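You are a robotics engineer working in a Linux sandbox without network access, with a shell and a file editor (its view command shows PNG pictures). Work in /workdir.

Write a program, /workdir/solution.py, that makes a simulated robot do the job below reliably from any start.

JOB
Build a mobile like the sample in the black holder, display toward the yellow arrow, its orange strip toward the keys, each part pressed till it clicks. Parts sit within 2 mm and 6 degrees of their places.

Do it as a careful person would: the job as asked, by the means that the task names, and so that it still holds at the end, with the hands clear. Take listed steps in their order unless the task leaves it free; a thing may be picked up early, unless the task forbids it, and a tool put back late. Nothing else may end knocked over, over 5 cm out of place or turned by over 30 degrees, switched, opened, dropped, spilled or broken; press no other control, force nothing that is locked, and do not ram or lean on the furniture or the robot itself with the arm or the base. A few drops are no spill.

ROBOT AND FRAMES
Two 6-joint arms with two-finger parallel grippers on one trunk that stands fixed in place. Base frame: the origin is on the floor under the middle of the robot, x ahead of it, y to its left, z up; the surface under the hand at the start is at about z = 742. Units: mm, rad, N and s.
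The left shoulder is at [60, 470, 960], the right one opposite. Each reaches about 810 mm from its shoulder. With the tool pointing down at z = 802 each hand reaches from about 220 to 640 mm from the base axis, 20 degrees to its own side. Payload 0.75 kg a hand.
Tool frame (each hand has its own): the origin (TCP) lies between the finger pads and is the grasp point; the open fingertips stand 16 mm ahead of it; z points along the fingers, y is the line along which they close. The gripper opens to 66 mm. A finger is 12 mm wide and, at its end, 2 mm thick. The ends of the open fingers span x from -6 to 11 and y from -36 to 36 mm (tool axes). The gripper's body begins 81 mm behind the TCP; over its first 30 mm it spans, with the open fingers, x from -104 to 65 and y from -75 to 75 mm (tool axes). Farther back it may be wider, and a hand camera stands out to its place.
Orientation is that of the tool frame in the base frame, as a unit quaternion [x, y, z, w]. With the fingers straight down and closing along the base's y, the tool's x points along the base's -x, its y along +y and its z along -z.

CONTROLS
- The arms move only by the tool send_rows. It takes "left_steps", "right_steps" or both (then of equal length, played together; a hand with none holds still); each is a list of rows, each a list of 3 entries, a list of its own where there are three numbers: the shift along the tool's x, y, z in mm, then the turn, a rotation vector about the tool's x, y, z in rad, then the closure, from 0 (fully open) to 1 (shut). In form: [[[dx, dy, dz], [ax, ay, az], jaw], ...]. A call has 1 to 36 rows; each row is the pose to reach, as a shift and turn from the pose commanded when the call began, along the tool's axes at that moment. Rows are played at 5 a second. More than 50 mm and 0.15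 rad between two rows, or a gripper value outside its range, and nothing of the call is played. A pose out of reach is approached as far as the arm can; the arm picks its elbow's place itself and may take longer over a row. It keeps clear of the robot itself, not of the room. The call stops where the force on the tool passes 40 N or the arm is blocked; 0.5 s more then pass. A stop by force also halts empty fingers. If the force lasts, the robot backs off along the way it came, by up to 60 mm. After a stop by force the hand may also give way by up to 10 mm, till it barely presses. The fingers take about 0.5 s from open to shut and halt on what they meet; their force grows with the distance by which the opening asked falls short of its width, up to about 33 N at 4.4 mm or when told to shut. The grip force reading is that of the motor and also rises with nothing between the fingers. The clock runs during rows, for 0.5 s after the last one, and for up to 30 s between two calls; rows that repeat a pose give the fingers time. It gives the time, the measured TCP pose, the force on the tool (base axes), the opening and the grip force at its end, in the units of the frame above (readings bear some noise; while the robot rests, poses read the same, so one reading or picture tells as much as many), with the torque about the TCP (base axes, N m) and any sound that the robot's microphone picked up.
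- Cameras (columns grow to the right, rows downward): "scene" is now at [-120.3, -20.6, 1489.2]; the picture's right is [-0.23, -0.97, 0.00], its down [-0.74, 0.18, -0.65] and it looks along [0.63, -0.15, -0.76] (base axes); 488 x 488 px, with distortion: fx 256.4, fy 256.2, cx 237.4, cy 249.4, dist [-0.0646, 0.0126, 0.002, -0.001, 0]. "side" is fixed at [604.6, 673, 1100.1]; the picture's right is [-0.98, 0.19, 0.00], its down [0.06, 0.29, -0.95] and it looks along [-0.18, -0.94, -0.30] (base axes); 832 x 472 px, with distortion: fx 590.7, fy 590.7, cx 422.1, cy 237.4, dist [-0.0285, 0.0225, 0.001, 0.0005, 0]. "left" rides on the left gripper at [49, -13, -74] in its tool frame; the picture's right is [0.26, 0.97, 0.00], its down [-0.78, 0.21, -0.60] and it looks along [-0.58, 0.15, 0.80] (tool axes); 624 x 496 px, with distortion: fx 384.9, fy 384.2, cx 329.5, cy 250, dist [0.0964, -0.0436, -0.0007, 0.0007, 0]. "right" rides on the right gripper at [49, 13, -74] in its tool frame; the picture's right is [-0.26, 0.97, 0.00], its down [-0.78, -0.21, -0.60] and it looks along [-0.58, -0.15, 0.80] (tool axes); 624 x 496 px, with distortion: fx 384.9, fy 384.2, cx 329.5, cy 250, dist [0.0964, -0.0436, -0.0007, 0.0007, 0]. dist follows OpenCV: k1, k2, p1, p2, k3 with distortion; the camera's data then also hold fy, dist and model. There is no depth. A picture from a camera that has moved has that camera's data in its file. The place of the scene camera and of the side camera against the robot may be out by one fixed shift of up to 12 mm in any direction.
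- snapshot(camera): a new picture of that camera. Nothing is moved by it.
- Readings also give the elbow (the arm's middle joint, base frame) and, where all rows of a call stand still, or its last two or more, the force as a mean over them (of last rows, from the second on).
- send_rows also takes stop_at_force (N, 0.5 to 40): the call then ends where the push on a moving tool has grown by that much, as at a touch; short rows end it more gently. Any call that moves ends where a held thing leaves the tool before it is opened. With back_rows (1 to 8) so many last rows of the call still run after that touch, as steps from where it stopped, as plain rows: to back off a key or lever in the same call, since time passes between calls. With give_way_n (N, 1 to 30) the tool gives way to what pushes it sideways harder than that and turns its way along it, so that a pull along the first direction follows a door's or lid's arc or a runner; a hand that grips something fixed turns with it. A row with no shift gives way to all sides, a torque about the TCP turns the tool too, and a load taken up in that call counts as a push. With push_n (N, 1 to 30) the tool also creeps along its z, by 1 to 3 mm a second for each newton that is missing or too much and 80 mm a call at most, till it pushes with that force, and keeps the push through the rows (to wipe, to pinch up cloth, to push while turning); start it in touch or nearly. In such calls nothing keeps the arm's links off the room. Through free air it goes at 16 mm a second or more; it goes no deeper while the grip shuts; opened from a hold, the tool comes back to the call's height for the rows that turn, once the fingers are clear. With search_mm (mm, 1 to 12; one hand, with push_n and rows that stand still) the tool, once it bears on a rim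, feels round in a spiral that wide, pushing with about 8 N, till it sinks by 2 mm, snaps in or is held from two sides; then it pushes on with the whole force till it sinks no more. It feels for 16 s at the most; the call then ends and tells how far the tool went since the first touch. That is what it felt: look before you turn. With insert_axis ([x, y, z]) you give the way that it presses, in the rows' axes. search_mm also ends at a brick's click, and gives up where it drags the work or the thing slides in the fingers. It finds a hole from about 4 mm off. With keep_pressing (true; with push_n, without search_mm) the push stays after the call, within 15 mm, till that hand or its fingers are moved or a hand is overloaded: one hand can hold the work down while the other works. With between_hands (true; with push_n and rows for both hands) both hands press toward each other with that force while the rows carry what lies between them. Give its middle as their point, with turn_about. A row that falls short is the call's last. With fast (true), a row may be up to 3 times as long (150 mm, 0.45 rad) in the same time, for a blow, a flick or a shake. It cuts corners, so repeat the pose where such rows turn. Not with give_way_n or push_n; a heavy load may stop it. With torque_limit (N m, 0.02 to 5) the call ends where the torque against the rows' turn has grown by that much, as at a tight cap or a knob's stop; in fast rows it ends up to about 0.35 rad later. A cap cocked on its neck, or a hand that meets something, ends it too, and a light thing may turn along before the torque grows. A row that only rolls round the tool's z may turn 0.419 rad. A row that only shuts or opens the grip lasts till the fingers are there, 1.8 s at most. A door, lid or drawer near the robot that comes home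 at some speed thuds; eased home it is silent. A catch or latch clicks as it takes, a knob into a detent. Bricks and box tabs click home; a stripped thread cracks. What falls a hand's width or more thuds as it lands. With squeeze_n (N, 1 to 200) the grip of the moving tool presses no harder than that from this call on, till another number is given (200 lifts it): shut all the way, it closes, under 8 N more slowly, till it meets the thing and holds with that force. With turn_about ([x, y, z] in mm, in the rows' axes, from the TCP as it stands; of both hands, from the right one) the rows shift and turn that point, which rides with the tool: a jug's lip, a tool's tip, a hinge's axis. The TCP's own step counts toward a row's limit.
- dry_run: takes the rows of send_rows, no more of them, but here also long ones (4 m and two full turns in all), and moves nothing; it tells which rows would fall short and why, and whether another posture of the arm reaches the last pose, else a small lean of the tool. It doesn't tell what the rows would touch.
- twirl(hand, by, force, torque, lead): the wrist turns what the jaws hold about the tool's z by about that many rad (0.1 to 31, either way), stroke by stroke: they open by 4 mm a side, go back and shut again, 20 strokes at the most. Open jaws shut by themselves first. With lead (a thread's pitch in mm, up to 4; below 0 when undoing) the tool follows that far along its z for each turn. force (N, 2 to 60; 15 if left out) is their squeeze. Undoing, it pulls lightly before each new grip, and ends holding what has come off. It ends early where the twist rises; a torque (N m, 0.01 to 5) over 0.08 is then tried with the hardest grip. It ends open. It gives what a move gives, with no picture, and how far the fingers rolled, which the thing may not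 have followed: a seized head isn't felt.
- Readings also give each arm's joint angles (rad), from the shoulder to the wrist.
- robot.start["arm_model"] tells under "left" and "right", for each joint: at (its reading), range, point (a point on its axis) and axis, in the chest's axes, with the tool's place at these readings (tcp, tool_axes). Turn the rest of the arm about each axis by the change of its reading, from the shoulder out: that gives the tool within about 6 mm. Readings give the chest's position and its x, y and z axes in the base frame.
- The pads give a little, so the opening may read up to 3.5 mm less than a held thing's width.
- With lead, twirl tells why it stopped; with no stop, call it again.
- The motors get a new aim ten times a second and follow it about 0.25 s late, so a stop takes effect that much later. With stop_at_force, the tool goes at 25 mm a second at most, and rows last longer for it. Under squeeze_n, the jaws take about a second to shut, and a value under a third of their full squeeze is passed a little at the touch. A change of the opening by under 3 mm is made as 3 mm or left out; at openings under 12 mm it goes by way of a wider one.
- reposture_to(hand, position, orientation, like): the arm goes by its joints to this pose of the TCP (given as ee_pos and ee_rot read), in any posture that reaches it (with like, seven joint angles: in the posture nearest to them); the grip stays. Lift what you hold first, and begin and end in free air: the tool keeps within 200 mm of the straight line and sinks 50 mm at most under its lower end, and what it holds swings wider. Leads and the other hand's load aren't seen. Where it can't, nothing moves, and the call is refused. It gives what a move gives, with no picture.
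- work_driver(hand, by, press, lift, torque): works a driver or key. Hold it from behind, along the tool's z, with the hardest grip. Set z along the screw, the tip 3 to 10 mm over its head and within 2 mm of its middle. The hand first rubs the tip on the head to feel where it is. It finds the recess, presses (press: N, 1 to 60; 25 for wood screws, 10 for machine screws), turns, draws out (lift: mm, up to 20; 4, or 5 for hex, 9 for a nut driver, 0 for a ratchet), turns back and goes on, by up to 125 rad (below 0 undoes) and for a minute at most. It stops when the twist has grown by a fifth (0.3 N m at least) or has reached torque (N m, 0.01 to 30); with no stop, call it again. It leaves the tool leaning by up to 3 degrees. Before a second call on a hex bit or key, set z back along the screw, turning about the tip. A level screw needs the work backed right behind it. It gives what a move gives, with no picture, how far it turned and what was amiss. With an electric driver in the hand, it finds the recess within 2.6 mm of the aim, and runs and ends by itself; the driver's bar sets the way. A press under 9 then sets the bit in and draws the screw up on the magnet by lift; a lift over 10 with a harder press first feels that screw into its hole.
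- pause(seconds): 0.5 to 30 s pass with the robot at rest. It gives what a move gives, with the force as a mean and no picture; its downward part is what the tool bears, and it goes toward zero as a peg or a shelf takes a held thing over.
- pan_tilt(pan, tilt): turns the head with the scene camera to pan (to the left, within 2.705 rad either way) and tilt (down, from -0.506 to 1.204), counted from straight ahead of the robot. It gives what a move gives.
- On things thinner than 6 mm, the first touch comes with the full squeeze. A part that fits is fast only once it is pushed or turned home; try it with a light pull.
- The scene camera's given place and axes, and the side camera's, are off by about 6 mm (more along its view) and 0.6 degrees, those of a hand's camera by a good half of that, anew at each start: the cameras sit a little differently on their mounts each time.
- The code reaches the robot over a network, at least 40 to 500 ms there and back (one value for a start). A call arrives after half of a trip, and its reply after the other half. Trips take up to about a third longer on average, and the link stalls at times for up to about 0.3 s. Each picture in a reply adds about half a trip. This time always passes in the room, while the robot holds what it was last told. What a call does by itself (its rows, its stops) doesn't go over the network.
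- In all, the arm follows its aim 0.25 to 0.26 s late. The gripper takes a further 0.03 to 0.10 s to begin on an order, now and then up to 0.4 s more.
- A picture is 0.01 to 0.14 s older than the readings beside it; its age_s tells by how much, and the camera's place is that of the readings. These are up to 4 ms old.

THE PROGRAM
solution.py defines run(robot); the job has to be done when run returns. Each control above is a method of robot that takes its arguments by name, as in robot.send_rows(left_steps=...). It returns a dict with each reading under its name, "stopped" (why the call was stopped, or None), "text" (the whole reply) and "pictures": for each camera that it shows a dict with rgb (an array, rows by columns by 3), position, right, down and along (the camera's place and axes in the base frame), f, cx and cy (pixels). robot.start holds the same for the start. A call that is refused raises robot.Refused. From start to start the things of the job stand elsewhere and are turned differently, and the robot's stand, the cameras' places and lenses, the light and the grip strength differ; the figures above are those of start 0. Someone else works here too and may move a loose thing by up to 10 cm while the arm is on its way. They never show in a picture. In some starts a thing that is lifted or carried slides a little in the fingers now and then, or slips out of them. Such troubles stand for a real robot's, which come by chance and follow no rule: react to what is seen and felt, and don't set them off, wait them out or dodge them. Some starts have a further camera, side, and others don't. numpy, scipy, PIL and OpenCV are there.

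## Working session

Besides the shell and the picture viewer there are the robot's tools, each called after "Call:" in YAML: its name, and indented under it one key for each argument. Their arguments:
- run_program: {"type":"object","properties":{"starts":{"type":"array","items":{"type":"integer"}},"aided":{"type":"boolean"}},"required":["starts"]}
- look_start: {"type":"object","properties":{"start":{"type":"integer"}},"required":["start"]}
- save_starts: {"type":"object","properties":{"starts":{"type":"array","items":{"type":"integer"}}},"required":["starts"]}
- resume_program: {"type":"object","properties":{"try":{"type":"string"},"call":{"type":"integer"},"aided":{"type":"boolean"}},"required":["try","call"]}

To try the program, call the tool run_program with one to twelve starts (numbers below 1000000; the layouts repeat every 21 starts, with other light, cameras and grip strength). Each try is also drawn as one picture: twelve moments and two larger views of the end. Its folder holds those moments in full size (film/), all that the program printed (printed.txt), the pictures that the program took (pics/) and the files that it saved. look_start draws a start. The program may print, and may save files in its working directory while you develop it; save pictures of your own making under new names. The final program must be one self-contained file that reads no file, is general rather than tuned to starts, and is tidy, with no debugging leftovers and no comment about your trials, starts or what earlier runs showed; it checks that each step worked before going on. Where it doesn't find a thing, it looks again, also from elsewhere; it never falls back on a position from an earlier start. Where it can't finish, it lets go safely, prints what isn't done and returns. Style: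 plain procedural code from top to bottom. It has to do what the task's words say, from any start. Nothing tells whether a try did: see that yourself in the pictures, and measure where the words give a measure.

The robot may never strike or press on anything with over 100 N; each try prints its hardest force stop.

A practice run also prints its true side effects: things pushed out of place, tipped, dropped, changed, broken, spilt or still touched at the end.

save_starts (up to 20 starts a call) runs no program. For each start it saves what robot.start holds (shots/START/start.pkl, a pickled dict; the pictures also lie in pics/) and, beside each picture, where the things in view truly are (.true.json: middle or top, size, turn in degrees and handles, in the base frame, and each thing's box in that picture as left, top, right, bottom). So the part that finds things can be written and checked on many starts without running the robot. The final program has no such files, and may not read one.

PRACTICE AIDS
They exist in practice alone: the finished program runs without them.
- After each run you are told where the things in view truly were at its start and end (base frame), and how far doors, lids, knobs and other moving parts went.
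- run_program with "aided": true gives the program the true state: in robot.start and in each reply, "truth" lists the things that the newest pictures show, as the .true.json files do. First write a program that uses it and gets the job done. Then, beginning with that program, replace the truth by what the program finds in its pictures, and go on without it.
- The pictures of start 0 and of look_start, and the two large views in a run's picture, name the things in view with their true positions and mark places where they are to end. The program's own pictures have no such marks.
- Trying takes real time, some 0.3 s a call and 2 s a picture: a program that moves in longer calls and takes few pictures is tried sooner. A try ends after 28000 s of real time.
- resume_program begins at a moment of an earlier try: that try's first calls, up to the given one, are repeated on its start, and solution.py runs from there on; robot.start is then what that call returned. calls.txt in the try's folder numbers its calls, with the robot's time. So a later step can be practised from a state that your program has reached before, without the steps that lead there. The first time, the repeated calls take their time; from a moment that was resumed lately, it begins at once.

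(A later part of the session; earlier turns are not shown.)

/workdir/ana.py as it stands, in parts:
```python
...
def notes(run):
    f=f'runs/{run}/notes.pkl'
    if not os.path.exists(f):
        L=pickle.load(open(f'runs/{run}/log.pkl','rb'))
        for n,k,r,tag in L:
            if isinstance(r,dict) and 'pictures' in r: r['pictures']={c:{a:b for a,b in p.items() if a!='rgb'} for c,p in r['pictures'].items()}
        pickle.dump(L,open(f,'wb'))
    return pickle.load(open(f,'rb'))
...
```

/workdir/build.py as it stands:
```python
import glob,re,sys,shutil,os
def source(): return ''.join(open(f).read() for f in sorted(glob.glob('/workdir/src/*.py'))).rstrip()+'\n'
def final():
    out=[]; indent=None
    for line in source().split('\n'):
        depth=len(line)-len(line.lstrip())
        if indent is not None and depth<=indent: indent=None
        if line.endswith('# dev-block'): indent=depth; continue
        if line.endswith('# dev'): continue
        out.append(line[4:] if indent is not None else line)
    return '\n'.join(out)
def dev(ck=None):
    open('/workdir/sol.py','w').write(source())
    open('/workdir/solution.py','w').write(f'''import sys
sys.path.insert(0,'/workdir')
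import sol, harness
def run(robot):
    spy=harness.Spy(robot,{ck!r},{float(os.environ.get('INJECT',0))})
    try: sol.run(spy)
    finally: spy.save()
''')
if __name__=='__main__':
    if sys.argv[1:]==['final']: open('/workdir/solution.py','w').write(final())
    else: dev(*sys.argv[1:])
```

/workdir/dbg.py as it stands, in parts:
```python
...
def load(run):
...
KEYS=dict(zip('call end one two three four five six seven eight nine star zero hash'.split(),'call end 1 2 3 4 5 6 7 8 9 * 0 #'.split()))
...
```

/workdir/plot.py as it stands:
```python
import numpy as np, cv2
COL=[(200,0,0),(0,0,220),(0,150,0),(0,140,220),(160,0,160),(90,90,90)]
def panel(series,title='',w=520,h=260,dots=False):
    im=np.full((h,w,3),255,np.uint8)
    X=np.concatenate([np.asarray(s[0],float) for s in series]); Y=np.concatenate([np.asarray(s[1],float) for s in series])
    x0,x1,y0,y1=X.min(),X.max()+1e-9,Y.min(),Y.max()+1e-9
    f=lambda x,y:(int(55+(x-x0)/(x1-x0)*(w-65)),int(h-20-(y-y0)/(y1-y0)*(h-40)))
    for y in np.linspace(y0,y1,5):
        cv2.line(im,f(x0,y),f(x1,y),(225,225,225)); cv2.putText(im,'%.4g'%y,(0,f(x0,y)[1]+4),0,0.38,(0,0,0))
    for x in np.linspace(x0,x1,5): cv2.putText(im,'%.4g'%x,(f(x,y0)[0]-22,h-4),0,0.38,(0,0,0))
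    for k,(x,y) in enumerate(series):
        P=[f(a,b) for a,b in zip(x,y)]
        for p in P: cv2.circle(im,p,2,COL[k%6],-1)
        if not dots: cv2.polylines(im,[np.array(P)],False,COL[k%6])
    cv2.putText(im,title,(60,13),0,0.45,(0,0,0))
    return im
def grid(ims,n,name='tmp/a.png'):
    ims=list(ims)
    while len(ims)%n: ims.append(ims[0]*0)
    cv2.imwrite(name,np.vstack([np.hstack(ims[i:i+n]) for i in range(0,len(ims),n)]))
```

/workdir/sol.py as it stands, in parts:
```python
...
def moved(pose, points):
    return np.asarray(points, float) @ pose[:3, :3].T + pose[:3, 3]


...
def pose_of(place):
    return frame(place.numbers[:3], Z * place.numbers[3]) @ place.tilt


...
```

View /workdir/runs/027_start102/film.png

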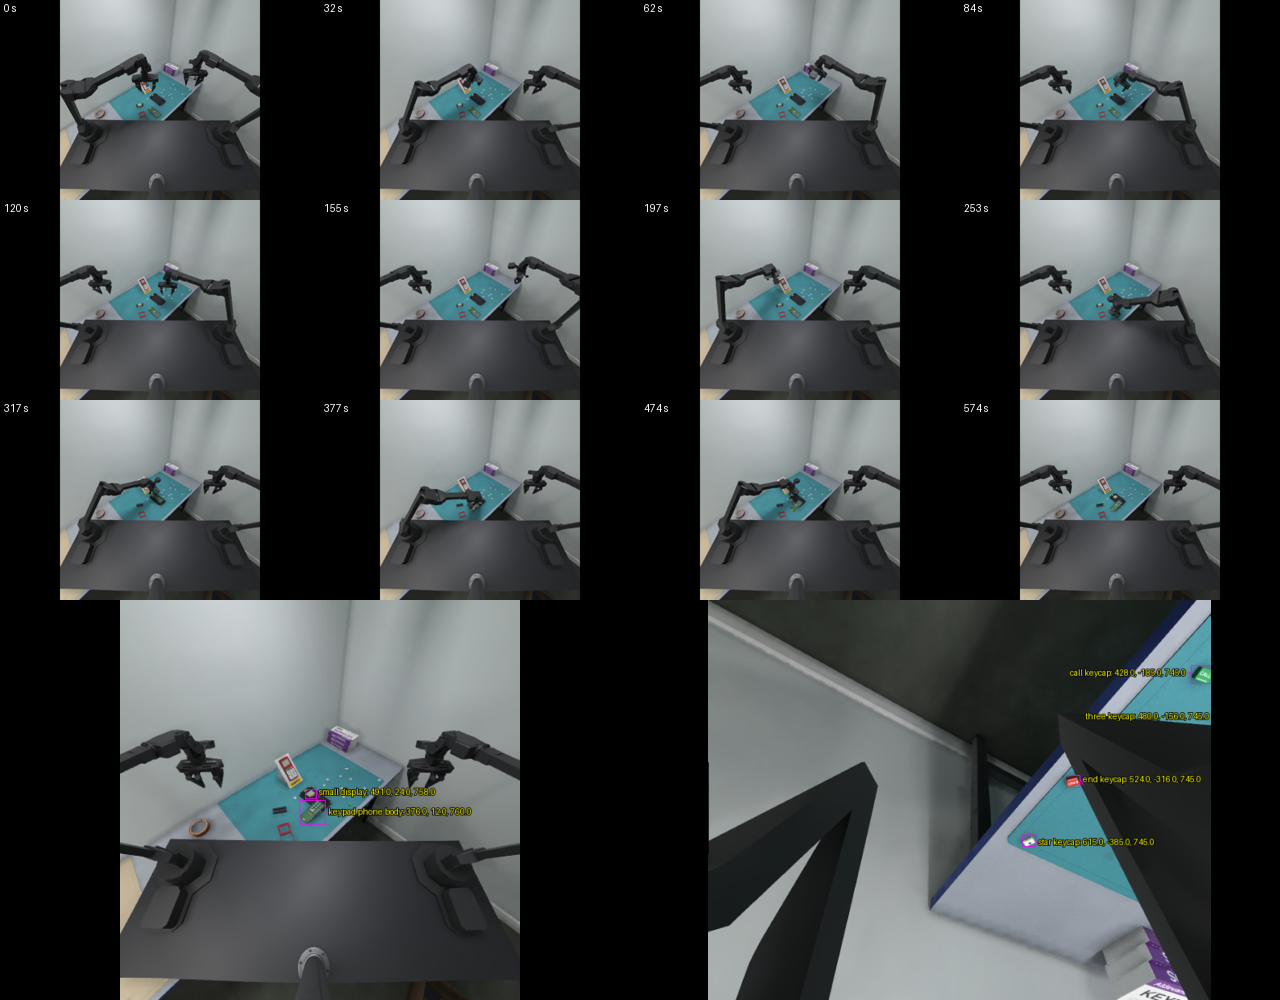

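```bash
cd /workdir && cat t34.py t37.py; python t34.py 027_start102 144 232 body display | cut -c1-230
```

```text
from ana import *
run=sys.argv[1]; a,b=int(sys.argv[2]),int(sys.argv[3])
i=0
for n,k,r,tag in notes(run)[1:]:
    if isinstance(r,dict) and 'text' in r:
        i+=1
        if a<=i<=b:
            h=[l for l in r['text'].split('\n') if l.startswith('heard')]
            hand='left' if 'left_steps' in k or k.get('camera')=='left' or k.get('hand')=='left' else 'right'
            if n=='snapshot':
                T=[(t['name'][:10],np.round(t['centre'],1).tolist(),t['foot_top_z'],t.get('yaw')) for t in r.get('truth',[]) if any(w in t['name'] for w in sys.argv[4:])]
                print(i,n,hand,T)
            else: print(i,n,hand,tag,r.get(hand+'_ee_pos'),r.get(hand+'_ft_force'),r.get(hand+'_width'),h)
    elif a<=i<=b and n not in('state','seated','known','observe'): print('    ',n,str(r)[:200].replace('\n',' '))
# show pictures by call number
import sys,pickle,cv2,numpy as np
from plot import grid
def pics(run,idx):
    L=pickle.load(open(f'/workdir/runs/{run}/log.pkl','rb')); i=0; out=[]
    for n,k,r,tag in L[1:]:
        if isinstance(r,dict) and 'text' in r:
            i+=1
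            if n=='snapshot' and idx(i):
                im=((r['pictures'][k['camera']]['rgb']/255)**0.75*255).astype(np.uint8)[...,::-1].copy(); cv2.putText(im,f'{run} {i} {tag}',(3,14),0,.5,(0,255,255)); out.append(im)
    return out
if __name__=='__main__':
    ims=[]
    for a in sys.argv[2:]:
        run,lo,n=a.split(':'); ims+=pics(run,lambda i:i>=int(lo))[:int(n)]
    grid(ims,int(sys.argv[1]),'/workdir/tmp/a.png')
144 send_rows left display [494.7, 25.6, 784.7] [-1.2, 1.6, 1.8] 38.9 []
145 send_rows left display [495.3, 24.5, 783.3] [0.2, -0.8, 2.0] 38.9 []
146 send_rows left display [492.2, 26.6, 777.9] [-4.8, 4.7, 4.5] 39.2 []
147 reposture_to left display [492.1, 26.6, 777.9] [2.8, -2.5, -1.5] 39.2 []
148 send_rows left display [490.6, 26.0, 809.9] [1.4, -1.6, -3.8] 39.2 []
149 send_rows left display [407.9, 32.8, 806.8] [4.7, -6.8, -2.7] 39.2 []
150 send_rows left display [350.8, 51.3, 794.4] [1.3, -1.2, -0.7] 39.2 []
151 snapshot left [('keypad pho', [369.0, 22.0, 777.0], [769.0, 785.0], 45.0), ('small disp', [346.0, 45.0, 781.0], [779.0, 783.0], 45.0)]
     load ('display', np.float64(1.0), array([ 1.3,  0. ,  1.7,  0. , -0. , -0. ]))
     phone None
152 send_rows left display [350.5, 51.5, 773.8] [0.3, -2.0, 10.8] 38.9 []
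153 send_rows left display [350.6, 51.4, 773.8] [-2.4, 0.6, 11.6] 38.9 []
154 send_rows left display [350.9, 51.4, 773.7] [-6.3, 4.0, 14.7] 38.9 []
155 send_rows left display [351.9, 51.3, 774.0] [1.1, -3.9, 1.4] 45.9 []
156 send_rows left display [352.1, 49.0, 788.4] [1.2, -2.5, -3.0] 45.9 []
157 send_rows left display [350.9, 50.6, 809.9] [-0.6, 0.1, -2.8] 65.9 []
     plan ('display', 'left', True, np.float64(3.141592653589793), np.float64(0.4344950655638511), array([ 0.8, -0. , 18.8,  0. ,  2.8,  0. ]), array([[  0.7,  -0.7,   0. , 351.2],        [  0.7,   0.7,   0. , 
158 send_rows left display [350.0, 48.2, 801.8] [-1.2, 0.7, 1.2] 65.9 []
159 snapshot left [('keypad pho', [371.0, 19.0, 759.0], [742.0, 776.0], 44.0), ('small disp', [348.0, 44.0, 757.0], [752.0, 762.0], 46.0)]
     large ('display', np.float64(0.5855263157894737))
     phone None
160 send_rows left display [312.4, 49.1, 798.4] [2.9, -5.6, -2.3] 65.9 []
161 send_rows left display [335.4, 81.6, 819.7] [1.8, -2.5, -0.5] 65.9 []
162 snapshot left [('keypad pho', [371.0, 19.0, 759.0], [742.0, 776.0], 44.0), ('small disp', [348.0, 44.0, 757.0], [752.0, 762.0], 46.0)]
     large ('display', np.float64(0.2824427480916031))
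     large ('cover', np.float64(0.9950738916256158))
     phone None
     plan ('display', 'left', True, np.float64(3.141592653589793), np.float64(0.4344950655638511), array([ 0.8, -0. , 18.8,  0. ,  2.8,  0. ]), array([[  0.7,  -0.7,   0. , 352.7],        [  0.7,   0.7,   0. , 
163 send_rows left display [314.7, 44.1, 798.0] [-2.9, 5.0, 1.1] 65.9 []
164 send_rows left display [351.8, 46.7, 810.7] [-0.6, 2.0, 0.6] 65.9 []
165 snapshot left [('keypad pho', [371.0, 19.0, 759.0], [742.0, 776.0], 44.0), ('small disp', [348.0, 44.0, 757.0], [752.0, 762.0], 46.0)]
     large ('display', np.float64(0.7171052631578947))
     phone None
166 send_rows left display [356.6, 58.8, 837.0] [3.3, -5.0, -1.1] 65.9 []
167 snapshot left [('keypad pho', [371.0, 19.0, 759.0], [742.0, 776.0], 44.0), ('small disp', [348.0, 44.0, 757.0], [752.0, 762.0], 46.0)]
     large ('display', np.float64(0.7931034482758621))
     phone (np.float64(0.25), np.int64(28))
168 send_rows left display [360.2, 54.2, 894.7] [3.4, -3.0, -0.5] 65.9 []
169 snapshot left [('keypad pho', [371.0, 19.0, 759.0], [742.0, 776.0], 44.0), ('small disp', [348.0, 44.0, 757.0], [752.0, 762.0], 46.0)]
     large ('display', np.float64(0.9219858156028369))
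     large ('cover', np.float64(1.0))
     phone (np.float64(0.0603448275862069), np.int64(116))
170 send_rows left display [349.8, 45.6, 811.5] [-1.7, 3.2, -0.1] 65.9 []
171 send_rows left display [350.2, 50.7, 781.2] [-1.1, 2.6, 2.0] 51.8 []
172 send_rows left display [352.1, 48.0, 779.6] [-0.6, 0.3, 1.6] 51.8 []
173 send_rows left display [353.4, 50.5, 776.0] [-1.3, 2.4, 2.7] 51.8 []
174 send_rows left display [352.9, 50.9, 774.7] [-1.2, 2.2, 5.6] 51.6 []
175 send_rows left display [352.9, 50.9, 774.5] [-3.2, 6.1, 6.7] 51.6 []
176 send_rows left display [353.6, 49.5, 773.6] [-2.7, 4.4, 7.4] 51.6 []
177 send_rows left display [353.6, 48.4, 773.7] [2.6, -5.1, 1.2] 55.4 []
178 send_rows left display [353.2, 46.2, 788.3] [1.3, -2.8, -2.3] 55.6 []
179 send_rows left display [352.4, 49.0, 807.4] [3.0, -6.7, -2.8] 65.9 []
     plan ('display', 'left', True, np.float64(3.141592653589793), np.float64(0.8415064421480383), array([ 0.8, -0. , 18.8,  0. ,  2.8,  0. ]), array([[  0.7,  -0.7,   0. , 352.6],        [  0.7,   0.7,   0. , 
180 send_rows left display [351.8, 47.4, 811.1] [-1.6, 3.3, -0.1] 65.9 []
181 snapshot left [('keypad pho', [376.0, 12.0, 760.0], [742.0, 778.0], 45.0), ('small disp', [352.0, 37.0, 757.0], [752.0, 763.0], 46.0)]
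     large ('display', np.float64(0.2054794520547945))
     phone None
182 send_rows left display [364.2, 51.3, 841.7] [-3.0, 3.2, -0.4] 65.9 []
183 snapshot left [('keypad pho', [376.0, 12.0, 760.0], [742.0, 778.0], 45.0), ('small disp', [352.0, 37.0, 757.0], [752.0, 763.0], 46.0)]
     large ('display', np.float64(0.5280898876404494))
     phone (np.float64(0.07692307692307693), np.int64(52))
184 send_rows left display [364.3, 42.5, 906.1] [-4.7, 5.8, -1.0] 65.9 []
185 snapshot left [('keypad pho', [376.0, 12.0, 760.0], [742.0, 778.0], 45.0), ('small disp', [352.0, 37.0, 757.0], [752.0, 763.0], 46.0)]
     large ('display', np.float64(0.6351351351351351))
     large ('cover', np.float64(1.0))
     phone (np.float64(0.07643312101910828), np.int64(157))
186 send_rows left display [353.9, 37.5, 918.0] [3.8, -6.6, -1.1] 65.9 []
187 send_rows left display [346.7, 28.5, 946.0] [0.7, -0.3, -1.4] 65.9 []
188 snapshot left [('keypad pho', [376.0, 12.0, 760.0], [742.0, 778.0], 45.0), ('small disp', [352.0, 37.0, 757.0], [752.0, 763.0], 46.0)]
     large ('cover', np.float64(1.0))
     phone (np.float64(0.05521472392638037), np.int64(163))
189 send_rows left display [288.0, 178.1, 943.3] [2.0, -3.2, 0.3] 65.9 []
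190 snapshot left [('keypad pho', [376.0, 12.0, 760.0], [742.0, 778.0], 45.0), ('small disp', [352.0, 37.0, 757.0], [752.0, 763.0], 46.0)]
     large ('cover', np.float64(1.0))
     phone (np.float64(0.15135135135135136), np.int64(185))
     plan ('display', 'left', False, np.float64(1.5707963267948966), np.float64(0.13085306215130343), array([-0. , -5.4, 16.5, -2. , -2. , -0.4]), array([[  0.7,  -0.7,  -0.1, 357.6],        [  0.7,   0.7,   0.
191 send_rows left display [358.6, 39.9, 812.5] [-2.6, 3.6, 0.3] 65.9 []
192 snapshot left [('keypad pho', [376.0, 12.0, 760.0], [742.0, 778.0], 45.0), ('small disp', [352.0, 37.0, 757.0], [752.0, 763.0], 46.0)]
     large ('display', np.float64(1.0))
     phone (np.float64(0.13333333333333333), np.int64(180))
193 send_rows left display [358.1, 40.4, 783.7] [0.3, 0.0, 1.6] 58.1 []
194 send_rows left display [356.6, 41.7, 778.2] [-2.7, 4.8, 1.2] 58.1 []
195 send_rows left display [356.7, 40.2, 775.1] [-1.9, 2.6, 1.9] 58.1 []
196 send_rows left display [356.5, 40.2, 773.3] [-2.0, 2.6, 1.8] 58.1 []
197 send_rows left display [356.6, 40.0, 771.2] [-1.2, 3.1, 1.1] 58.1 []
198 send_rows left display [356.8, 39.7, 771.1] [2.3, -2.4, 0.2] 44.8 []
     grip ('display', array([0.3, 0.2, 0.4, 0. ]), array([0.1, 0.5, 0.5, 0. ]), 44.8, np.float64(58.0))
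199 send_rows left display [357.8, 37.9, 806.5] [2.3, -2.5, -1.8] 44.8 []
200 send_rows left display [408.0, 162.0, 791.9] [3.2, -4.4, -1.6] 44.8 []
201 snapshot left [('keypad pho', [376.0, 12.0, 760.0], [742.0, 778.0], 45.0), ('small disp', [404.0, 163.0, 777.0], [774.0, 779.0], 10.0)]
     load ('display', np.float64(1.0), array([ 0. ,  0.1, -0.9,  0. ,  0. ,  0. ]))
     phone None
202 send_rows left display [408.8, 163.8, 770.4] [0.5, -1.1, 3.6] 44.8 []
203 send_rows left display [408.9, 163.8, 770.2] [-0.3, -0.5, 7.3] 44.8 []
204 send_rows left display [409.2, 163.8, 770.0] [-1.6, 0.7, 13.1] 44.8 []
205 send_rows left display [409.2, 163.7, 768.7] [2.8, -3.3, 0.8] 51.8 []
206 send_rows left display [408.3, 163.5, 781.3] [0.1, -0.1, -2.6] 51.8 []
207 send_rows left display [410.2, 161.9, 805.2] [0.5, 0.6, -3.2] 65.9 []
     plan ('display', 'left', True, np.float64(3.141592653589793), np.float64(0.8415064421480383), array([ 0.8, -0. , 18.8,  0. ,  2.8,  0. ]), array([[  1. ,  -0.2,   0. , 411.4],        [  0.2,   1. ,   0. , 
208 send_rows left display [407.0, 171.6, 792.7] [3.1, -2.3, -1.6] 65.9 []
209 snapshot left [('keypad pho', [376.0, 12.0, 760.0], [742.0, 778.0], 45.0), ('small disp', [406.0, 164.0, 755.0], [753.0, 757.0], 10.0)]
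     large ('display', np.float64(0.40789473684210525))
     phone None
     plan ('display', 'left', True, np.float64(3.141592653589793), np.float64(0.8415064421480383), array([ 0.8, -0. , 18.8,  0. ,  2.8,  0. ]), array([[  1. ,  -0.2,  -0. , 411.3],        [  0.2,   1. ,  -0. , 
210 send_rows left display [407.5, 172.2, 803.3] [2.2, -1.9, -1.6] 65.9 []
211 snapshot left [('keypad pho', [376.0, 12.0, 760.0], [742.0, 778.0], 45.0), ('small disp', [406.0, 164.0, 755.0], [753.0, 757.0], 10.0)]
     large ('display', np.float64(1.0))
     phone None
212 send_rows left display [410.0, 168.2, 783.1] [-2.0, 1.9, 2.4] 51.8 []
213 send_rows left display [410.4, 169.9, 778.5] [-3.1, 3.1, 2.0] 51.8 []
214 send_rows left display [410.5, 170.1, 776.0] [-2.2, 2.1, 1.4] 51.8 []
215 send_rows left display [409.9, 169.3, 772.6] [-2.1, 3.0, 2.1] 51.8 []
216 send_rows left display [409.7, 170.5, 771.3] [-3.1, 3.4, 1.1] 51.8 []
217 send_rows left display [411.5, 169.2, 772.4] [-0.5, 0.8, -0.8] 38.9 []
     grip ('display', array([ 0.2, -0.6, -0.4, -0. ]), array([-1.7,  0.8, -1.6,  0. ]), 38.9, np.float64(52.0))
218 send_rows left display [410.4, 168.7, 807.4] [-0.4, 0.4, -2.7] 38.9 []
219 send_rows left display [485.6, 40.0, 815.9] [-3.6, 2.4, 1.3] 0.0 []
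220 reposture_to left display [485.7, 40.0, 815.9] [3.2, -3.1, -0.4] 0.0 []
221 send_rows left display [472.7, 33.2, 879.2] [0.0, 0.5, -2.9] 65.9 []
222 send_rows left display [452.0, 39.2, 941.5] [5.2, -4.8, 0.4] 65.9 []
223 snapshot left [('keypad pho', [376.0, 12.0, 760.0], [742.0, 778.0], 45.0), ('small disp', [449.0, 71.0, 749.0], [742.0, 756.0], -13.0)]
     phone (np.float64(0.05263157894736842), np.int64(190))
224 send_rows left display [538.0, 125.1, 942.8] [4.3, -5.0, -0.6] 65.9 []
225 snapshot left [('keypad pho', [376.0, 12.0, 760.0], [742.0, 778.0], 45.0), ('small disp', [449.0, 71.0, 749.0], [742.0, 756.0], -13.0)]
     large ('cover', np.float64(1.0))
     phone (np.float64(0.1390728476821192), np.int64(151))
     plan ('display', 'left', True, np.float64(3.141592653589793), np.float64(0.7313934128421201), array([ 0.8, -0. , 18.8,  0. ,  2.8,  0. ]), array([[  1. ,   0.2,  -0.1, 453.4],        [ -0.2,   1. ,   0.1, 
226 send_rows left display [508.0, 98.3, 859.0] [5.0, -5.1, -2.0] 65.9 []
227 send_rows left display [443.9, 82.1, 794.8] [0.9, -0.2, -1.1] 65.9 []
228 snapshot left [('keypad pho', [376.0, 12.0, 760.0], [742.0, 778.0], 45.0), ('small disp', [449.0, 71.0, 749.0], [742.0, 756.0], -13.0)]
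     large ('display', np.float64(1.0))
     phone (np.float64(0.012658227848101266), np.int64(79))
229 send_rows left display [450.9, 77.1, 776.3] [-2.8, 4.0, 2.1] 51.8 []
230 send_rows left display [452.7, 78.0, 772.5] [-2.9, 3.5, 2.5] 51.8 []
231 send_rows left display [452.3, 78.5, 769.3] [-3.0, 3.7, 1.5] 51.8 []
232 send_rows left display [450.8, 77.8, 765.3] [-3.3, 3.2, 1.7] 51.8 []
```

```bash
cd /workdir && cat > t67.py <<'E'
# yaw of seated caps (truth, relative to the body) over time
from ana import *
from dbg import KEYS
import glob
def track(run):
    i=0; out={}; body=None
    for n,k,r,tag in notes(run)[1:]:
        if isinstance(r,dict) and 'text' in r:
            i+=1
            T={t['name']:t for t in r.get('truth',[])} if n=='snapshot' else {}
            b=T.get('keypad phone body')
            if not b: continue
            for nm,t in T.items():
                if nm.endswith('keycap') and t['centre'][2]>760 and t['centre'][2]<769.5:
                    d=(t['yaw']-b['yaw']+180)%360-180
                    L=out.setdefault(KEYS[nm.split()[0]],[])
                    if not L or abs(L[-1][2]-d)>=2 or L[-1][3]!=t['centre'][2]: L.append((i,tag,d,t['centre'][2]))
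                    else: L[-1]=L[-1]
    return out
for run in sys.argv[1:]:
    for key,L in track(run).items():
        if max(abs(x[2]) for x in L if x[3]<=767)>=3 if any(x[3]<=767 for x in L) else True: print(run,key,L)
E
OPENBLAS_NUM_THREADS=1 python t67.py $(cd runs; ls -d 027_* 026_* 025_*)
```

```text
025_start20 0 [(764, '0', 179.0, 768.0), (785, '0', -180.0, 766.0), (1087, '#', -180.0, 768.0), (1111, '0', 179.0, 768.0)]
025_start4 # [(1082, '#', 0.0, 768.0), (1109, '2', -3.0, 767.0)]
026_start27 # [(935, '#', 4.0, 768.0)]
027_start103 4 [(426, '4', 1.0, 768.0), (448, '6', 3.0, 767.0)]
027_start106 call [(155, 'call', 0.0, 769.0), (172, 'end', 5.0, 767.0)]
027_start111 1 [(726, '1', 0.0, 768.0), (746, '3', -4.0, 767.0)]
```

```bash
cd /workdir && python t34.py 027_start106 148 173 call body | cut -c1-200; python t34.py 027_start111 724 747 one body | cut -c1-200; python t34.py 027_start103 424 449 four body | cut -c1-200
```

```text
148 send_rows left call [420.3, 51.0, 817.1] [3.7, -4.6, -1.7] 10.2 []
149 snapshot left [('keypad pho', [431.0, 36.0, 763.0], [756.0, 770.0], -45.0), ('call keyca', [419.0, 52.0, 799.0], [796.0, 803.0], -45.0)]
     load ('call', 0.9566938877105713, array([ 0.3,  0.4, -0. ,  0. ,  0. , -0. ]))
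     phone (np.float64(0.9932885906040269), np.int64(149))
150 send_rows left call [422.9, 46.6, 798.8] [-1.3, 1.1, 1.9] 0.0 []
151 reposture_to left call [422.0, 47.8, 798.3] [-0.9, 0.6, -1.4] 0.0 []
152 send_rows left call [422.1, 48.2, 811.9] [0.9, -0.3, -2.6] 0.0 []
153 send_rows left call [421.4, 47.6, 833.6] [-0.2, 0.3, -2.8] 65.8 []
154 send_rows left call [423.1, 44.2, 828.3] [-4.2, 6.3, 0.0] 65.8 []
155 snapshot left [('keypad pho', [431.0, 36.0, 763.0], [756.0, 770.0], -45.0), ('call keyca', [420.0, 50.0, 769.0], [765.0, 772.0], -45.0)]
     phone (np.float64(0.993103448275862), np.int64(145))
     lies ('call', 0, array([-1.4,  2.3,  1.3,  0. ,  0. ,  0. ]))
156 send_rows left call [425.5, 46.1, 799.1] [-0.6, -1.4, 1.7] 0.0 []
157 send_rows left call [426.1, 46.5, 795.7] [0.2, -1.5, 1.5] 0.0 []
158 send_rows left call [425.7, 48.3, 790.9] [-1.3, 1.2, 2.5] 0.0 []
159 send_rows left call [427.0, 45.8, 788.1] [0.4, -1.2, 1.6] 0.0 []
160 send_rows left call [426.6, 46.3, 787.8] [2.0, -3.3, -0.2] 0.0 []
161 send_rows left call [426.2, 46.6, 787.8] [3.7, -2.7, 2.5] 0.0 []
     touch ('call', array([-0.1, -0.3,  1.3, -0. ]))
162 send_rows left call [426.4, 46.1, 787.6] [2.3, -0.7, 5.1] 0.0 []
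163 send_rows left call [426.4, 46.1, 787.7] [-2.3, 3.9, 4.0] 0.0 []
164 send_rows left call [426.5, 44.8, 787.7] [-1.6, 3.8, 3.1] 0.0 []
165 send_rows left call [426.3, 44.5, 787.7] [-2.3, 5.2, 4.0] 0.0 []
166 send_rows left call [425.6, 44.2, 787.9] [-2.7, 6.4, 4.3] 0.0 []
167 send_rows left call [425.9, 45.0, 786.3] [3.4, -2.8, 14.3] 0.0 ['heard: snap']
     push ('call', (10, 16), array([-0.2, -0.9,  1.5, -0. ]), 1)
168 send_rows left call [425.7, 45.0, 799.9] [0.0, -0.1, -2.6] 0.0 []
169 send_rows left call [426.1, 44.5, 821.5] [0.5, -0.4, -2.9] 66.0 []
     checkpoint end
170 send_rows left end [425.1, 37.0, 872.2] [-3.9, 5.5, -1.1] 66.0 []
171 send_rows left end [417.7, 37.5, 938.0] [-0.1, 2.4, -1.1] 66.0 []
172 snapshot left [('keypad pho', [431.0, 35.0, 763.0], [756.0, 770.0], -45.0), ('call keyca', [420.0, 47.0, 767.0], [763.0, 770.0], -40.0)]
     phone (np.float64(1.0), np.int64(154))
     plan ('end', 'right', True, np.float64(1.5707963267948966), np.float64(0.42045433146790506), array([-0. , -6.7, 18.1, -1.9, -1.9, -0.5]), array([[  -0.5,    0.9,    0. ,  511.1],        [  -0.9, 
173 send_rows left end [434.8, 238.0, 1003.2] [5.5, -4.5, 1.4] 66.0 []
724 send_rows right 1 [457.8, -8.4, 825.8] [4.3, 5.2, -1.2] 66.0 []
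725 send_rows right 1 [459.2, -6.9, 824.6] [-0.9, -0.8, -0.4] 66.0 []
726 snapshot right [('keypad pho', [480.0, -30.0, 763.0], [756.0, 770.0], -90.0), ('one keycap', [466.0, -14.0, 768.0], [764.0, 771.0], -90.0)]
     phone (np.float64(1.0), np.int64(73))
     lies ('1', 0, array([-0.4, -0.3,  1.2,  0. ,  0. ,  0. ]))
727 send_rows right 1 [459.8, -7.9, 799.0] [0.6, 1.2, 1.4] 0.0 []
728 send_rows right 1 [460.9, -8.8, 795.6] [0.4, 1.1, 1.2] 0.0 []
729 send_rows right 1 [460.4, -8.9, 790.7] [-1.2, 0.1, 1.5] 0.0 []
730 send_rows right 1 [461.0, -8.2, 787.9] [2.2, 3.1, 4.2] 0.0 []
731 send_rows right 1 [460.4, -9.1, 788.0] [-0.9, -1.9, -0.5] 0.0 []
732 send_rows right 1 [459.9, -9.0, 788.2] [-3.1, -4.4, 1.0] 0.0 []
733 send_rows right 1 [459.8, -7.8, 789.1] [-3.5, -4.9, -1.0] 0.0 []
734 send_rows right 1 [460.9, -5.8, 789.3] [-0.4, -0.2, 1.5] 0.0 []
735 send_rows right 1 [461.6, -7.4, 789.1] [-0.4, 0.0, 1.0] 0.0 []
736 send_rows right 1 [461.2, -8.0, 788.1] [0.0, -0.4, 3.5] 0.0 []
737 send_rows right 1 [460.1, -8.9, 788.3] [3.3, 3.7, -1.0] 0.0 []
738 send_rows right 1 [459.9, -8.9, 788.4] [-1.4, -1.3, -0.1] 0.0 []
739 send_rows right 1 [459.9, -7.8, 788.6] [1.9, 2.2, -1.6] 0.0 []
740 send_rows right 1 [460.1, -8.0, 788.1] [-1.3, -2.8, 4.7] 0.0 []
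     touch ('1', array([ 0.3, -0.1,  0.6, -0. ]))
741 send_rows right 1 [460.2, -7.9, 787.1] [3.9, 3.8, 14.7] 0.0 []
     push ('1', (10, 16), array([ 0.4, -0.6,  0.4, -0. ]), 0)
742 send_rows right 1 [460.4, -7.6, 786.0] [-0.4, 0.3, 22.6] 0.0 ['heard: snap']
     push ('1', (20, 24), array([ 0.2, -0.9,  1.5, -0. ]), 1)
743 send_rows right 1 [460.3, -7.9, 797.8] [-0.2, 1.6, -1.9] 0.0 []
744 send_rows right 1 [460.0, -7.8, 818.8] [-0.1, 0.5, -3.0] 66.0 []
     checkpoint 3
745 send_rows right 3 [465.7, -42.0, 931.2] [1.6, 2.2, -0.5] 66.0 []
746 snapshot right [('keypad pho', [480.0, -30.0, 763.0], [756.0, 770.0], -90.0), ('one keycap', [467.0, -13.0, 767.0], [763.0, 770.0], -94.0)]
     phone (np.float64(1.0), np.int64(100))
     plan ('3', 'right', True, np.float64(1.5707963267948966), np.float64(0.041671590444707314), array([-0. , -4.8, 19.3, -2.1, -2.1, -0.3]), array([[  -1. ,   -0.2,    0. ,  319.6],        [   0.2,  
747 send_rows right 3 [324.6, -216.9, 794.5] [2.4, 4.2, -1.5] 66.0 []
424 reposture_to right 4 [456.0, -25.5, 814.8] [3.6, 3.4, 0.1] 66.0 []
425 send_rows right 4 [456.8, -24.3, 817.5] [2.2, 1.5, -1.8] 66.0 []
426 snapshot right [('keypad pho', [480.0, -30.0, 763.0], [756.0, 770.0], -90.0), ('four keyca', [454.0, -13.0, 768.0], [764.0, 771.0], -89.0)]
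     phone (np.float64(1.0), np.int64(109))
     lies ('4', 0, array([-0. ,  0.1,  1.2,  0. ,  0. ,  0. ]))
427 send_rows right 4 [459.4, -21.3, 798.5] [-2.5, -3.0, 1.8] 0.0 []
428 send_rows right 4 [458.4, -19.0, 798.3] [0.5, 0.8, 1.7] 0.0 []
429 send_rows right 4 [456.5, -20.4, 793.9] [-1.9, -1.0, 2.9] 0.0 []
430 send_rows right 4 [455.3, -21.4, 788.4] [-5.1, -4.8, 1.6] 0.0 []
431 send_rows right 4 [456.2, -20.9, 786.2] [-5.6, -5.6, 0.8] 0.0 []
432 send_rows right 4 [458.0, -20.2, 786.2] [0.8, 0.4, -1.6] 0.0 []
433 send_rows right 4 [456.5, -20.8, 786.5] [-3.4, -3.0, -0.3] 0.0 []
434 send_rows right 4 [458.7, -18.3, 787.2] [3.9, 3.7, -0.6] 0.0 []
435 send_rows right 4 [455.2, -20.6, 786.5] [-2.1, -2.8, 0.4] 0.0 []
436 send_rows right 4 [455.9, -20.5, 786.6] [-3.4, -3.1, -0.1] 0.0 []
437 send_rows right 4 [457.5, -19.7, 787.0] [0.7, -1.3, 0.1] 0.0 []
438 send_rows right 4 [458.0, -20.8, 786.8] [0.7, 0.7, -0.5] 0.0 []
439 send_rows right 4 [457.9, -20.8, 786.8] [2.1, 1.2, -0.5] 0.0 []
440 send_rows right 4 [457.6, -22.3, 786.2] [0.9, 0.0, 2.8] 0.0 []
     touch ('4', array([-0.6,  2. ,  1.5, -0. ]))
441 send_rows right 4 [457.4, -21.8, 786.2] [-1.0, -1.4, 2.3] 0.0 []
442 send_rows right 4 [457.3, -20.0, 786.2] [0.4, -0.9, 1.0] 0.0 []
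443 send_rows right 4 [457.4, -20.5, 785.0] [0.2, 1.0, 14.9] 0.0 []
     push ('4', (10, 16), array([-0.4,  0. ,  1.5,  0. ]), 0)
444 send_rows right 4 [457.4, -20.4, 784.3] [3.5, 3.0, 23.0] 0.0 ['heard: snap']
     push ('4', (20, 24), array([-0.4, -0.1,  2.2,  0. ]), 1)
445 send_rows right 4 [458.1, -20.8, 796.3] [0.6, 0.2, -2.9] 0.0 []
446 send_rows right 4 [458.0, -20.7, 817.9] [2.1, 1.2, -2.1] 66.0 []
     checkpoint 6
447 send_rows right 6 [492.9, -45.0, 932.8] [3.4, 3.4, -1.2] 66.0 []
448 snapshot right [('keypad pho', [480.0, -30.0, 763.0], [756.0, 770.0], -90.0), ('four keyca', [454.0, -14.0, 767.0], [763.0, 770.0], -87.0)]
     phone (np.float64(1.0), np.int64(136))
     plan ('6', 'right', True, np.float64(1.5707963267948966), np.float64(0.041671590444707314), array([-0. , -4.8, 19.3, -2.1, -2.1, -0.3]), array([[  -0.8,    0.6,    0. ,  417.8],        [  -0.6,  
449 send_rows right 6 [481.7, -124.8, 865.3] [5.8, 6.0, -1.0] 66.0 []
```

```bash
cd /workdir && cat > t68.py <<'E'
from ana import *
from collections import defaultdict
A=[]
for run in sys.argv[1:]:
    D=defaultdict(list)
    for n,k,r,tag in notes(run):
        if n=='seated' and r[1]>0.88: D[r[0]].append(r[2]*D6)
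    for key,L in D.items():
        m=np.median(L,0); A.append((abs(m[5]),run,key,m[[0,1,5]],len(L),np.ptp(np.array(L)[:,5])))
A.sort(key=lambda a:-a[0]); print(len(A)); print(np.percentile([a[0] for a in A],[50,80,90,95,99]))
for a in A[:12]: print(a[1:])
E
OPENBLAS_NUM_THREADS=1 python t68.py $(cd runs; ls -d 027_* 026_* 025_*); grep -h "yaw\|turn" runs/027_start106/printed.txt | head -3; python - <<'E'
import pickle
L=pickle.load(open('/workdir/runs/027_start106/notes.pkl','rb'))
for n,k,r,tag in L[::-1]:
    if n=='snapshot':
        for t in r['truth']:
            if 'call' in t['name'] or 'cover' in t['name']: print(t)
        break
E
```

```text
460
[0.4 0.8 1.1 1.4 2. ]
('027_start106', 'call', array([0. , 0. , 4.7]), 39, np.float64(1.819666143655784))
('027_start111', '1', array([ 0.1,  0. , -4.1]), 20, np.float64(1.1276597221195699))
('027_start103', '4', array([0. , 0. , 2.8]), 27, np.float64(0.8505479565262797))
('027_start110', '9', array([-0.1,  0.1, -2.3]), 9, np.float64(1.078970903232694))
('027_start104', '*', array([-0.1,  0.1,  2. ]), 21, np.float64(1.9463881224393842))
('026_start18', '8', array([-0., -0.,  2.]), 6, np.float64(1.4923427274823229))
('025_start0', '2', array([ 0. , -0. , -1.9]), 18, np.float64(1.5054210555553442))
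('025_start4', '0', array([-0.1,  0.6,  1.8]), 1, np.float64(0.0))
('027_start106', '2', array([-0. , -0.1, -1.7]), 4, np.float64(1.6291305851936437))
('026_start27', '3', array([0. , 0.1, 1.7]), 47, np.float64(3.3790281302854415))
('027_start107', '7', array([0.1, 0. , 1.7]), 12, np.float64(0.7928007360175253))
('026_start31', '9', array([-0.1, -0.1,  1.7]), 3, np.float64(0.5483007517457004))
{'name': 'call keycap', 'centre': [420.0, 47.0, 767.0], 'size': [15.0, 11.0, 7.0], 'yaw': -40.0, 'tilt': 0, 'foot_top_z': [763.0, 770.0]}
```

```bash
cd /workdir && python t34.py 027_start105 211 240 'end' | cut -c1-170; python t34.py 027_start100 305 345 four | cut -c1-170 | tail -32
```

```text
211 snapshot right [('end keycap', [517.0, -417.0, 745.0], [742.0, 749.0], 163.0)]
     large ('cover', np.float64(1.0))
     phone (np.float64(1.0), np.int64(154))
     plan ('end', 'right', True, np.float64(3.141592653589793), np.float64(0.041671590444707314), array([ 4.8, -0. , 19.3, -0. , -2.9, -0. ]), array([[  -1. ,   -0.3,    
212 send_rows right end [512.4, -414.6, 797.8] [3.7, 0.2, -0.6] 65.9 []
213 snapshot right [('end keycap', [432.0, -453.0, 743.0], [740.0, 747.0], 177.0)]
     phone None
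214 send_rows right end [483.6, -398.3, 819.5] [3.7, 1.1, -1.2] 65.9 []
215 snapshot right [('end keycap', [432.0, -453.0, 743.0], [740.0, 747.0], 177.0)]
     phone None
216 send_rows right end [502.6, -403.6, 885.2] [-2.8, -0.4, -0.8] 65.9 []
217 snapshot right [('end keycap', [432.0, -453.0, 743.0], [740.0, 747.0], 177.0)]
     phone None
     plan ('end', 'right', True, np.float64(1.5707963267948966), np.float64(0.1240675956698205), array([-0. , -5.4, 19.1, -2. , -2. , -0.4]), array([[  -1. ,   -0.1,    0
218 send_rows right end [435.1, -444.6, 801.1] [1.0, -0.2, 0.6] 65.9 []
219 snapshot right [('end keycap', [432.0, -453.0, 743.0], [740.0, 747.0], 177.0)]
     phone None
220 send_rows right end [430.2, -445.5, 773.5] [1.6, 0.1, 2.6] 26.9 []
221 send_rows right end [432.0, -446.6, 769.6] [1.3, 0.0, 1.8] 26.9 []
222 send_rows right end [431.8, -445.8, 765.6] [0.2, 0.4, 1.9] 26.9 []
223 send_rows right end [431.1, -446.0, 763.7] [0.4, -0.5, 2.6] 26.9 []
224 send_rows right end [431.7, -445.3, 762.8] [0.3, -0.1, 1.7] 26.9 []
225 send_rows right end [433.4, -444.6, 764.6] [0.5, -0.3, -1.0] 0.0 []
     grip ('end', array([ 0.6, -0.2, -0.3,  0. ]), array([-1.3, -1. , -2. , -0. ]), 0.0, np.float64(27.0))
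226 send_rows right end [433.6, -444.0, 779.1] [2.1, 1.1, -2.8] 0.0 []
227 send_rows right end [433.6, -443.9, 799.6] [-0.1, -0.1, -3.0] 65.9 []
     plan ('end', 'right', True, np.float64(1.5707963267948966), np.float64(0.12199759483227074), array([-0. , -4.8, 19.3, -2.1, -2.1, -0.3]), array([[  -1. ,   -0.1,    
228 send_rows right end [430.9, -445.7, 797.1] [1.4, 0.9, -1.5] 65.9 []
229 snapshot right [('end keycap', [429.0, -453.0, 743.0], [740.0, 747.0], 178.0)]
     phone None
230 send_rows right end [427.6, -446.3, 773.1] [-0.6, 0.9, 1.6] 26.9 []
231 send_rows right end [429.0, -447.5, 769.7] [0.4, 0.1, 2.1] 26.9 []
232 send_rows right end [429.7, -447.4, 766.5] [1.1, 1.3, 2.0] 26.9 []
233 send_rows right end [429.3, -447.1, 763.5] [0.7, 1.3, 2.9] 26.9 []
234 send_rows right end [428.9, -447.7, 763.1] [0.9, 0.7, 1.6] 26.9 []
235 send_rows right end [428.3, -447.5, 763.3] [1.8, 0.9, -2.0] 0.0 []
     grip ('end', array([ 0.2,  0.7, -0.4,  0. ]), array([ 0.9,  0.5, -0.6,  0. ]), 0.0, np.float64(27.0))
236 send_rows right end [427.2, -447.2, 777.9] [0.8, -0.4, -2.2] 0.0 []
237 send_rows right end [429.6, -447.3, 800.8] [0.6, 0.5, -2.7] 65.9 []
     plan ('end', 'right', True, np.float64(1.5707963267948966), np.float64(0.228611154102762), array([-0. , -5.4, 19.1, -2. , -2. , -0.4]), array([[  -1. ,   -0. ,    0.
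238 send_rows right end [428.6, -446.3, 801.4] [-3.1, -1.3, 0.8] 65.9 []
239 snapshot right [('end keycap', [437.0, -457.0, 743.0], [740.0, 747.0], -178.0)]
     phone None
     plan ('end', 'right', True, np.float64(0.0), np.float64(0.16998819312958544), array([-2.4,  0. , 20.3,  3.1,  0. , -0.2]), array([[  -1. ,    0. ,    0. ,  433.3],  
240 send_rows right end [428.3, -446.8, 796.6] [3.7, 0.3, -1.6] 65.9 []
323 send_rows right 6 [383.6, 36.7, 783.6] [0.2, -1.7, 4.9] 14.0 []
     set_in ('6', np.float64(0.0), array([0. , 0.1, 1.7, 0. ]), array([ 0.1, -0.1, -1.7,  0. ,  0. , -0. ]))
324 send_rows right 6 [382.9, 36.8, 783.3] [2.8, 4.8, -0.9] 21.0 []
325 send_rows right 6 [382.9, 36.5, 794.6] [-0.9, -0.5, -2.3] 21.0 []
326 send_rows right 6 [383.1, 37.6, 817.0] [-0.4, 0.3, -3.7] 65.8 []
327 send_rows right 6 [386.6, 36.6, 824.8] [-2.5, -2.7, -0.3] 65.8 []
328 snapshot right [('four keyca', [366.0, 64.0, 767.0], [763.0, 770.0], -46.0)]
     phone (np.float64(1.0), np.int64(100))
     lies ('6', 0, array([-0.2,  0.1,  1.2,  0. ,  0. , -0. ]))
329 send_rows right 6 [386.8, 40.1, 799.0] [-2.2, -5.4, 1.2] 0.0 []
330 send_rows right 6 [385.7, 41.0, 796.1] [-4.0, -5.3, 1.1] 0.0 []
331 send_rows right 6 [385.5, 41.5, 794.3] [-3.2, -3.8, 0.6] 0.0 []
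332 send_rows right 6 [385.8, 39.5, 790.1] [-2.3, -4.3, 1.8] 0.0 []
333 send_rows right 6 [386.0, 39.7, 788.1] [-2.4, -3.7, 0.7] 0.0 []
334 send_rows right 6 [386.1, 39.8, 788.1] [-2.8, -4.1, 1.9] 0.0 []
335 send_rows right 6 [386.3, 40.2, 788.0] [-0.4, -2.4, 2.2] 0.0 []
336 send_rows right 6 [386.6, 41.2, 788.0] [-0.6, -0.5, 2.7] 0.0 []
337 send_rows right 6 [386.1, 40.0, 787.2] [1.5, 1.4, 2.3] 0.0 []
338 send_rows right 6 [386.2, 40.0, 786.8] [1.8, 4.9, 6.2] 0.0 []
     touch ('6', array([-0.4, -0.3,  1.4, -0. ]))
339 send_rows right 6 [386.1, 39.8, 785.3] [1.9, 3.6, 14.1] 0.0 ['heard: snap']
     push ('6', (10, 16), array([-0.3, -0.4,  1.7, -0. ]), 1)
340 send_rows right 6 [385.9, 39.2, 798.7] [0.4, 0.0, -3.2] 0.0 []
341 send_rows right 6 [385.3, 39.6, 818.9] [0.1, -1.3, -2.8] 66.0 []
     checkpoint star
342 send_rows right * [387.2, 53.6, 940.6] [-5.1, -8.2, -1.9] 66.0 []
343 snapshot right [('four keyca', [366.0, 64.0, 767.0], [763.0, 770.0], -46.0)]
     large ('cover', np.float64(1.0))
     phone (np.float64(1.0), np.int64(127))
     plan ('*', 'right', False, np.float64(0.0), np.float64(0.7578897679958443), array([-8.6,  0. , 16.9,  2.9, -0. ,  1.1]), array([[  0.5,  -0.9,   0. , 596.2],        
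344 send_rows right * [419.2, 54.4, 905.5] [-3.6, -5.5, -1.0] 66.0 []
345 send_rows right * [460.9, 52.5, 875.1] [0.4, 0.9, 2.2] 66.0 []
```

```bash
cd /workdir && cat > t69.py <<'E'
# things moved by the other person
from ana import *
for run in sys.argv[1:]:
    i=0; first={}; touched=set(); out=[]; hold=None
    import pickle
    J=pickle.load(open(f'runs/{run}/ck_last.pkl','rb')); H=np.linalg.inv(pose_of(J.holder.place))
    from dbg import KEYS,NAMES
    nm=lambda s: KEYS[s.split()[0]] if s.endswith('keycap') else {v:k for k,v in NAMES.items()}.get(s,s)
    for t in notes(run)[0][2]['truth']: first[nm(t['name'])]=t
    for n,k,r,tag in notes(run)[1:]:
        if n=='grip': touched.add(r[0])
        if isinstance(r,dict) and 'text' in r:
            i+=1
            for t in r.get('truth',[]) if n=='snapshot' else []:
                a=nm(t['name'])
                if a in first and a not in touched and np.linalg.norm(np.subtract(t['centre'],first[a]['centre']))>3:
                    out.append((i,tag,a,moved(H,first[a]['centre']).round().tolist(),moved(H,t['centre']).round().tolist(),t['yaw']-first[a]['yaw'],t['tilt']))
                first[a]=t
    if out: print(run,out)
E
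OPENBLAS_NUM_THREADS=1 python t69.py $(cd runs; ls -d 027_* 026_* 025_* 022_*); python t37.py 2 027_start105:211:4
```

```text
Traceback (most recent call last):
  File "/workdir/t69.py", line 6, in <module>
    J=pickle.load(open(f'runs/{run}/ck_last.pkl','rb')); H=np.linalg.inv(pose_of(J.holder.place))
                                                                         ~~~~~~~^^^^^^^^^^^^^^^^
  File "/workdir/sol.py", line 508, in pose_of
    return frame(place.numbers[:3], Z * place.numbers[3]) @ place.tilt
                                                            ^^^^^^^^^^
AttributeError: 'types.SimpleNamespace' object has no attribute 'tilt'
```

View /workdir/tmp/a.png

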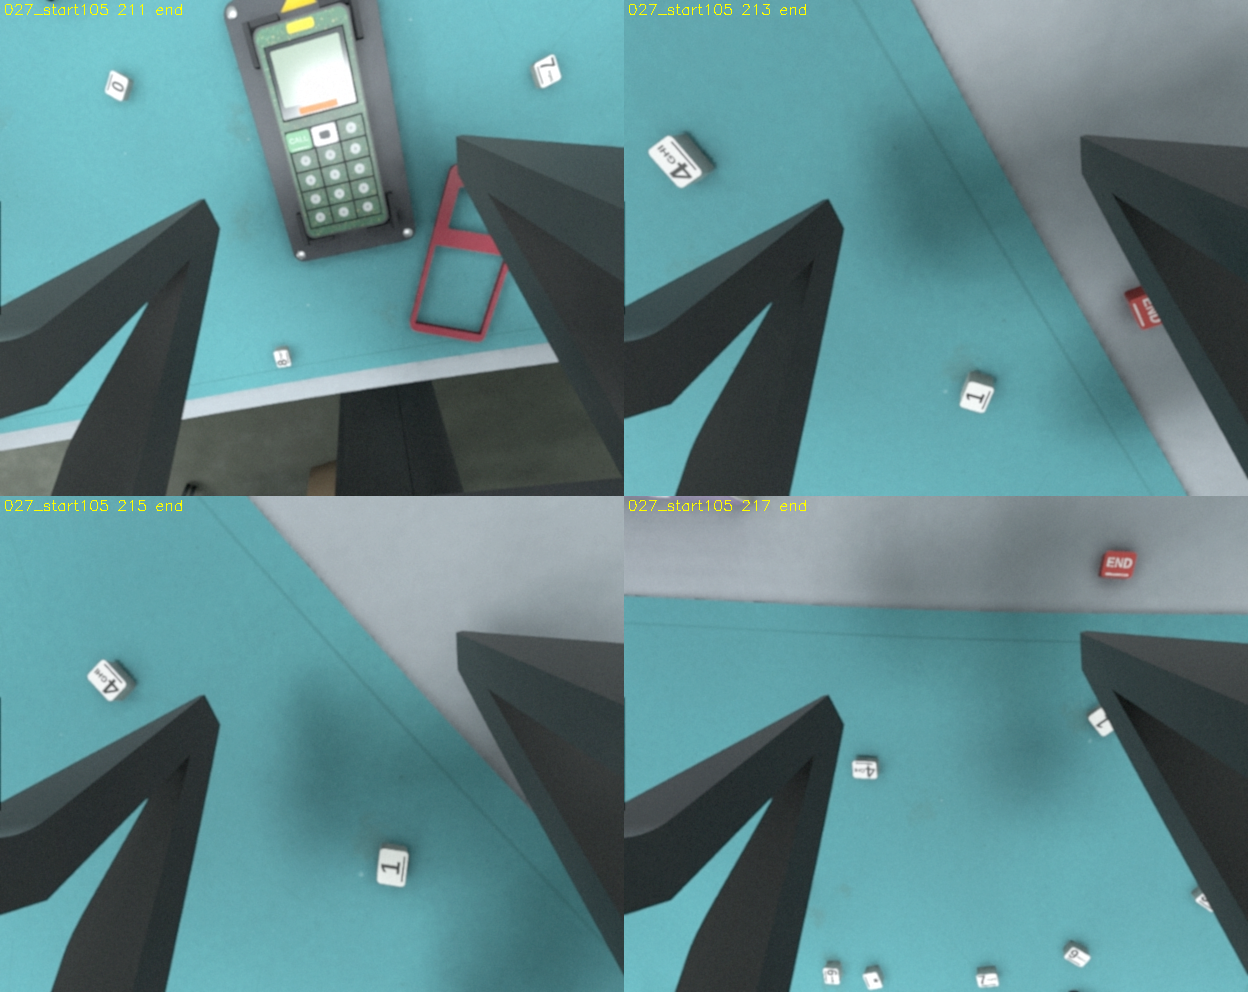

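```bash
cd /workdir && OPENBLAS_NUM_THREADS=1 python t69.py $(cd runs; ls -d 027_* 026_* 025_*)
```

```text
025_start19 [(398, '4', '4', [103.0, -98.0, 2.0], [19.0, -142.0, 2.0], -304.0, 0)]
026_start20 [(500, '5', '*', [79.0, -97.0, 2.0], [6.0, -132.0, 2.0], 13.0, 0)]
026_start24 [(97, 'body', 'body', [-121.0, -102.0, 8.0], [-114.0, -46.0, 8.0], 0.0, 0)]
026_start29 [(282, 'call', '7', [141.0, 10.0, 2.0], [156.0, -57.0, 2.0], 21.0, 0)]
026_start31 [(464, '4', '9', [121.0, -11.0, 1.0], [97.0, -73.0, 1.0], 36.0, 0)]
026_start36 [(175, 'call', 'call', [272.0, -31.0, 2.0], [331.0, -68.0, 2.0], 12.0, 0), (180, 'call', 'stock carton', [501.0, 227.0, 42.0], [503.0, 224.0, 72.0], 2.0, 0), (665, '7', 'stock carton', [503.0, 224.0, 72.0], [501.0, 227.0, 42.0], -2.0, 0)]
026_start4 [(219, 'end', 'end', [74.0, 17.0, 1.0], [86.0, -37.0, 1.0], -3.0, 0)]
027_start100 [(260, '4', '7', [75.0, 10.0, 2.0], [131.0, 4.0, 2.0], -10.0, 0)]
027_start101 [(503, '3', '3', [88.0, -3.0, 2.0], [161.0, -37.0, 2.0], 16.0, 0)]
027_start105 [(213, 'end', 'end', [387.0, 41.0, 3.0], [423.0, -44.0, 1.0], 14.0, 0)]
027_start109 [(209, 'end', 'end', [74.0, 17.0, 1.0], [93.0, -47.0, 1.0], -3.0, 0)]
027_start111 [(312, 'end', '9', [8.0, -135.0, 3.0], [-41.0, -108.0, 3.0], -12.0, 0)]
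```

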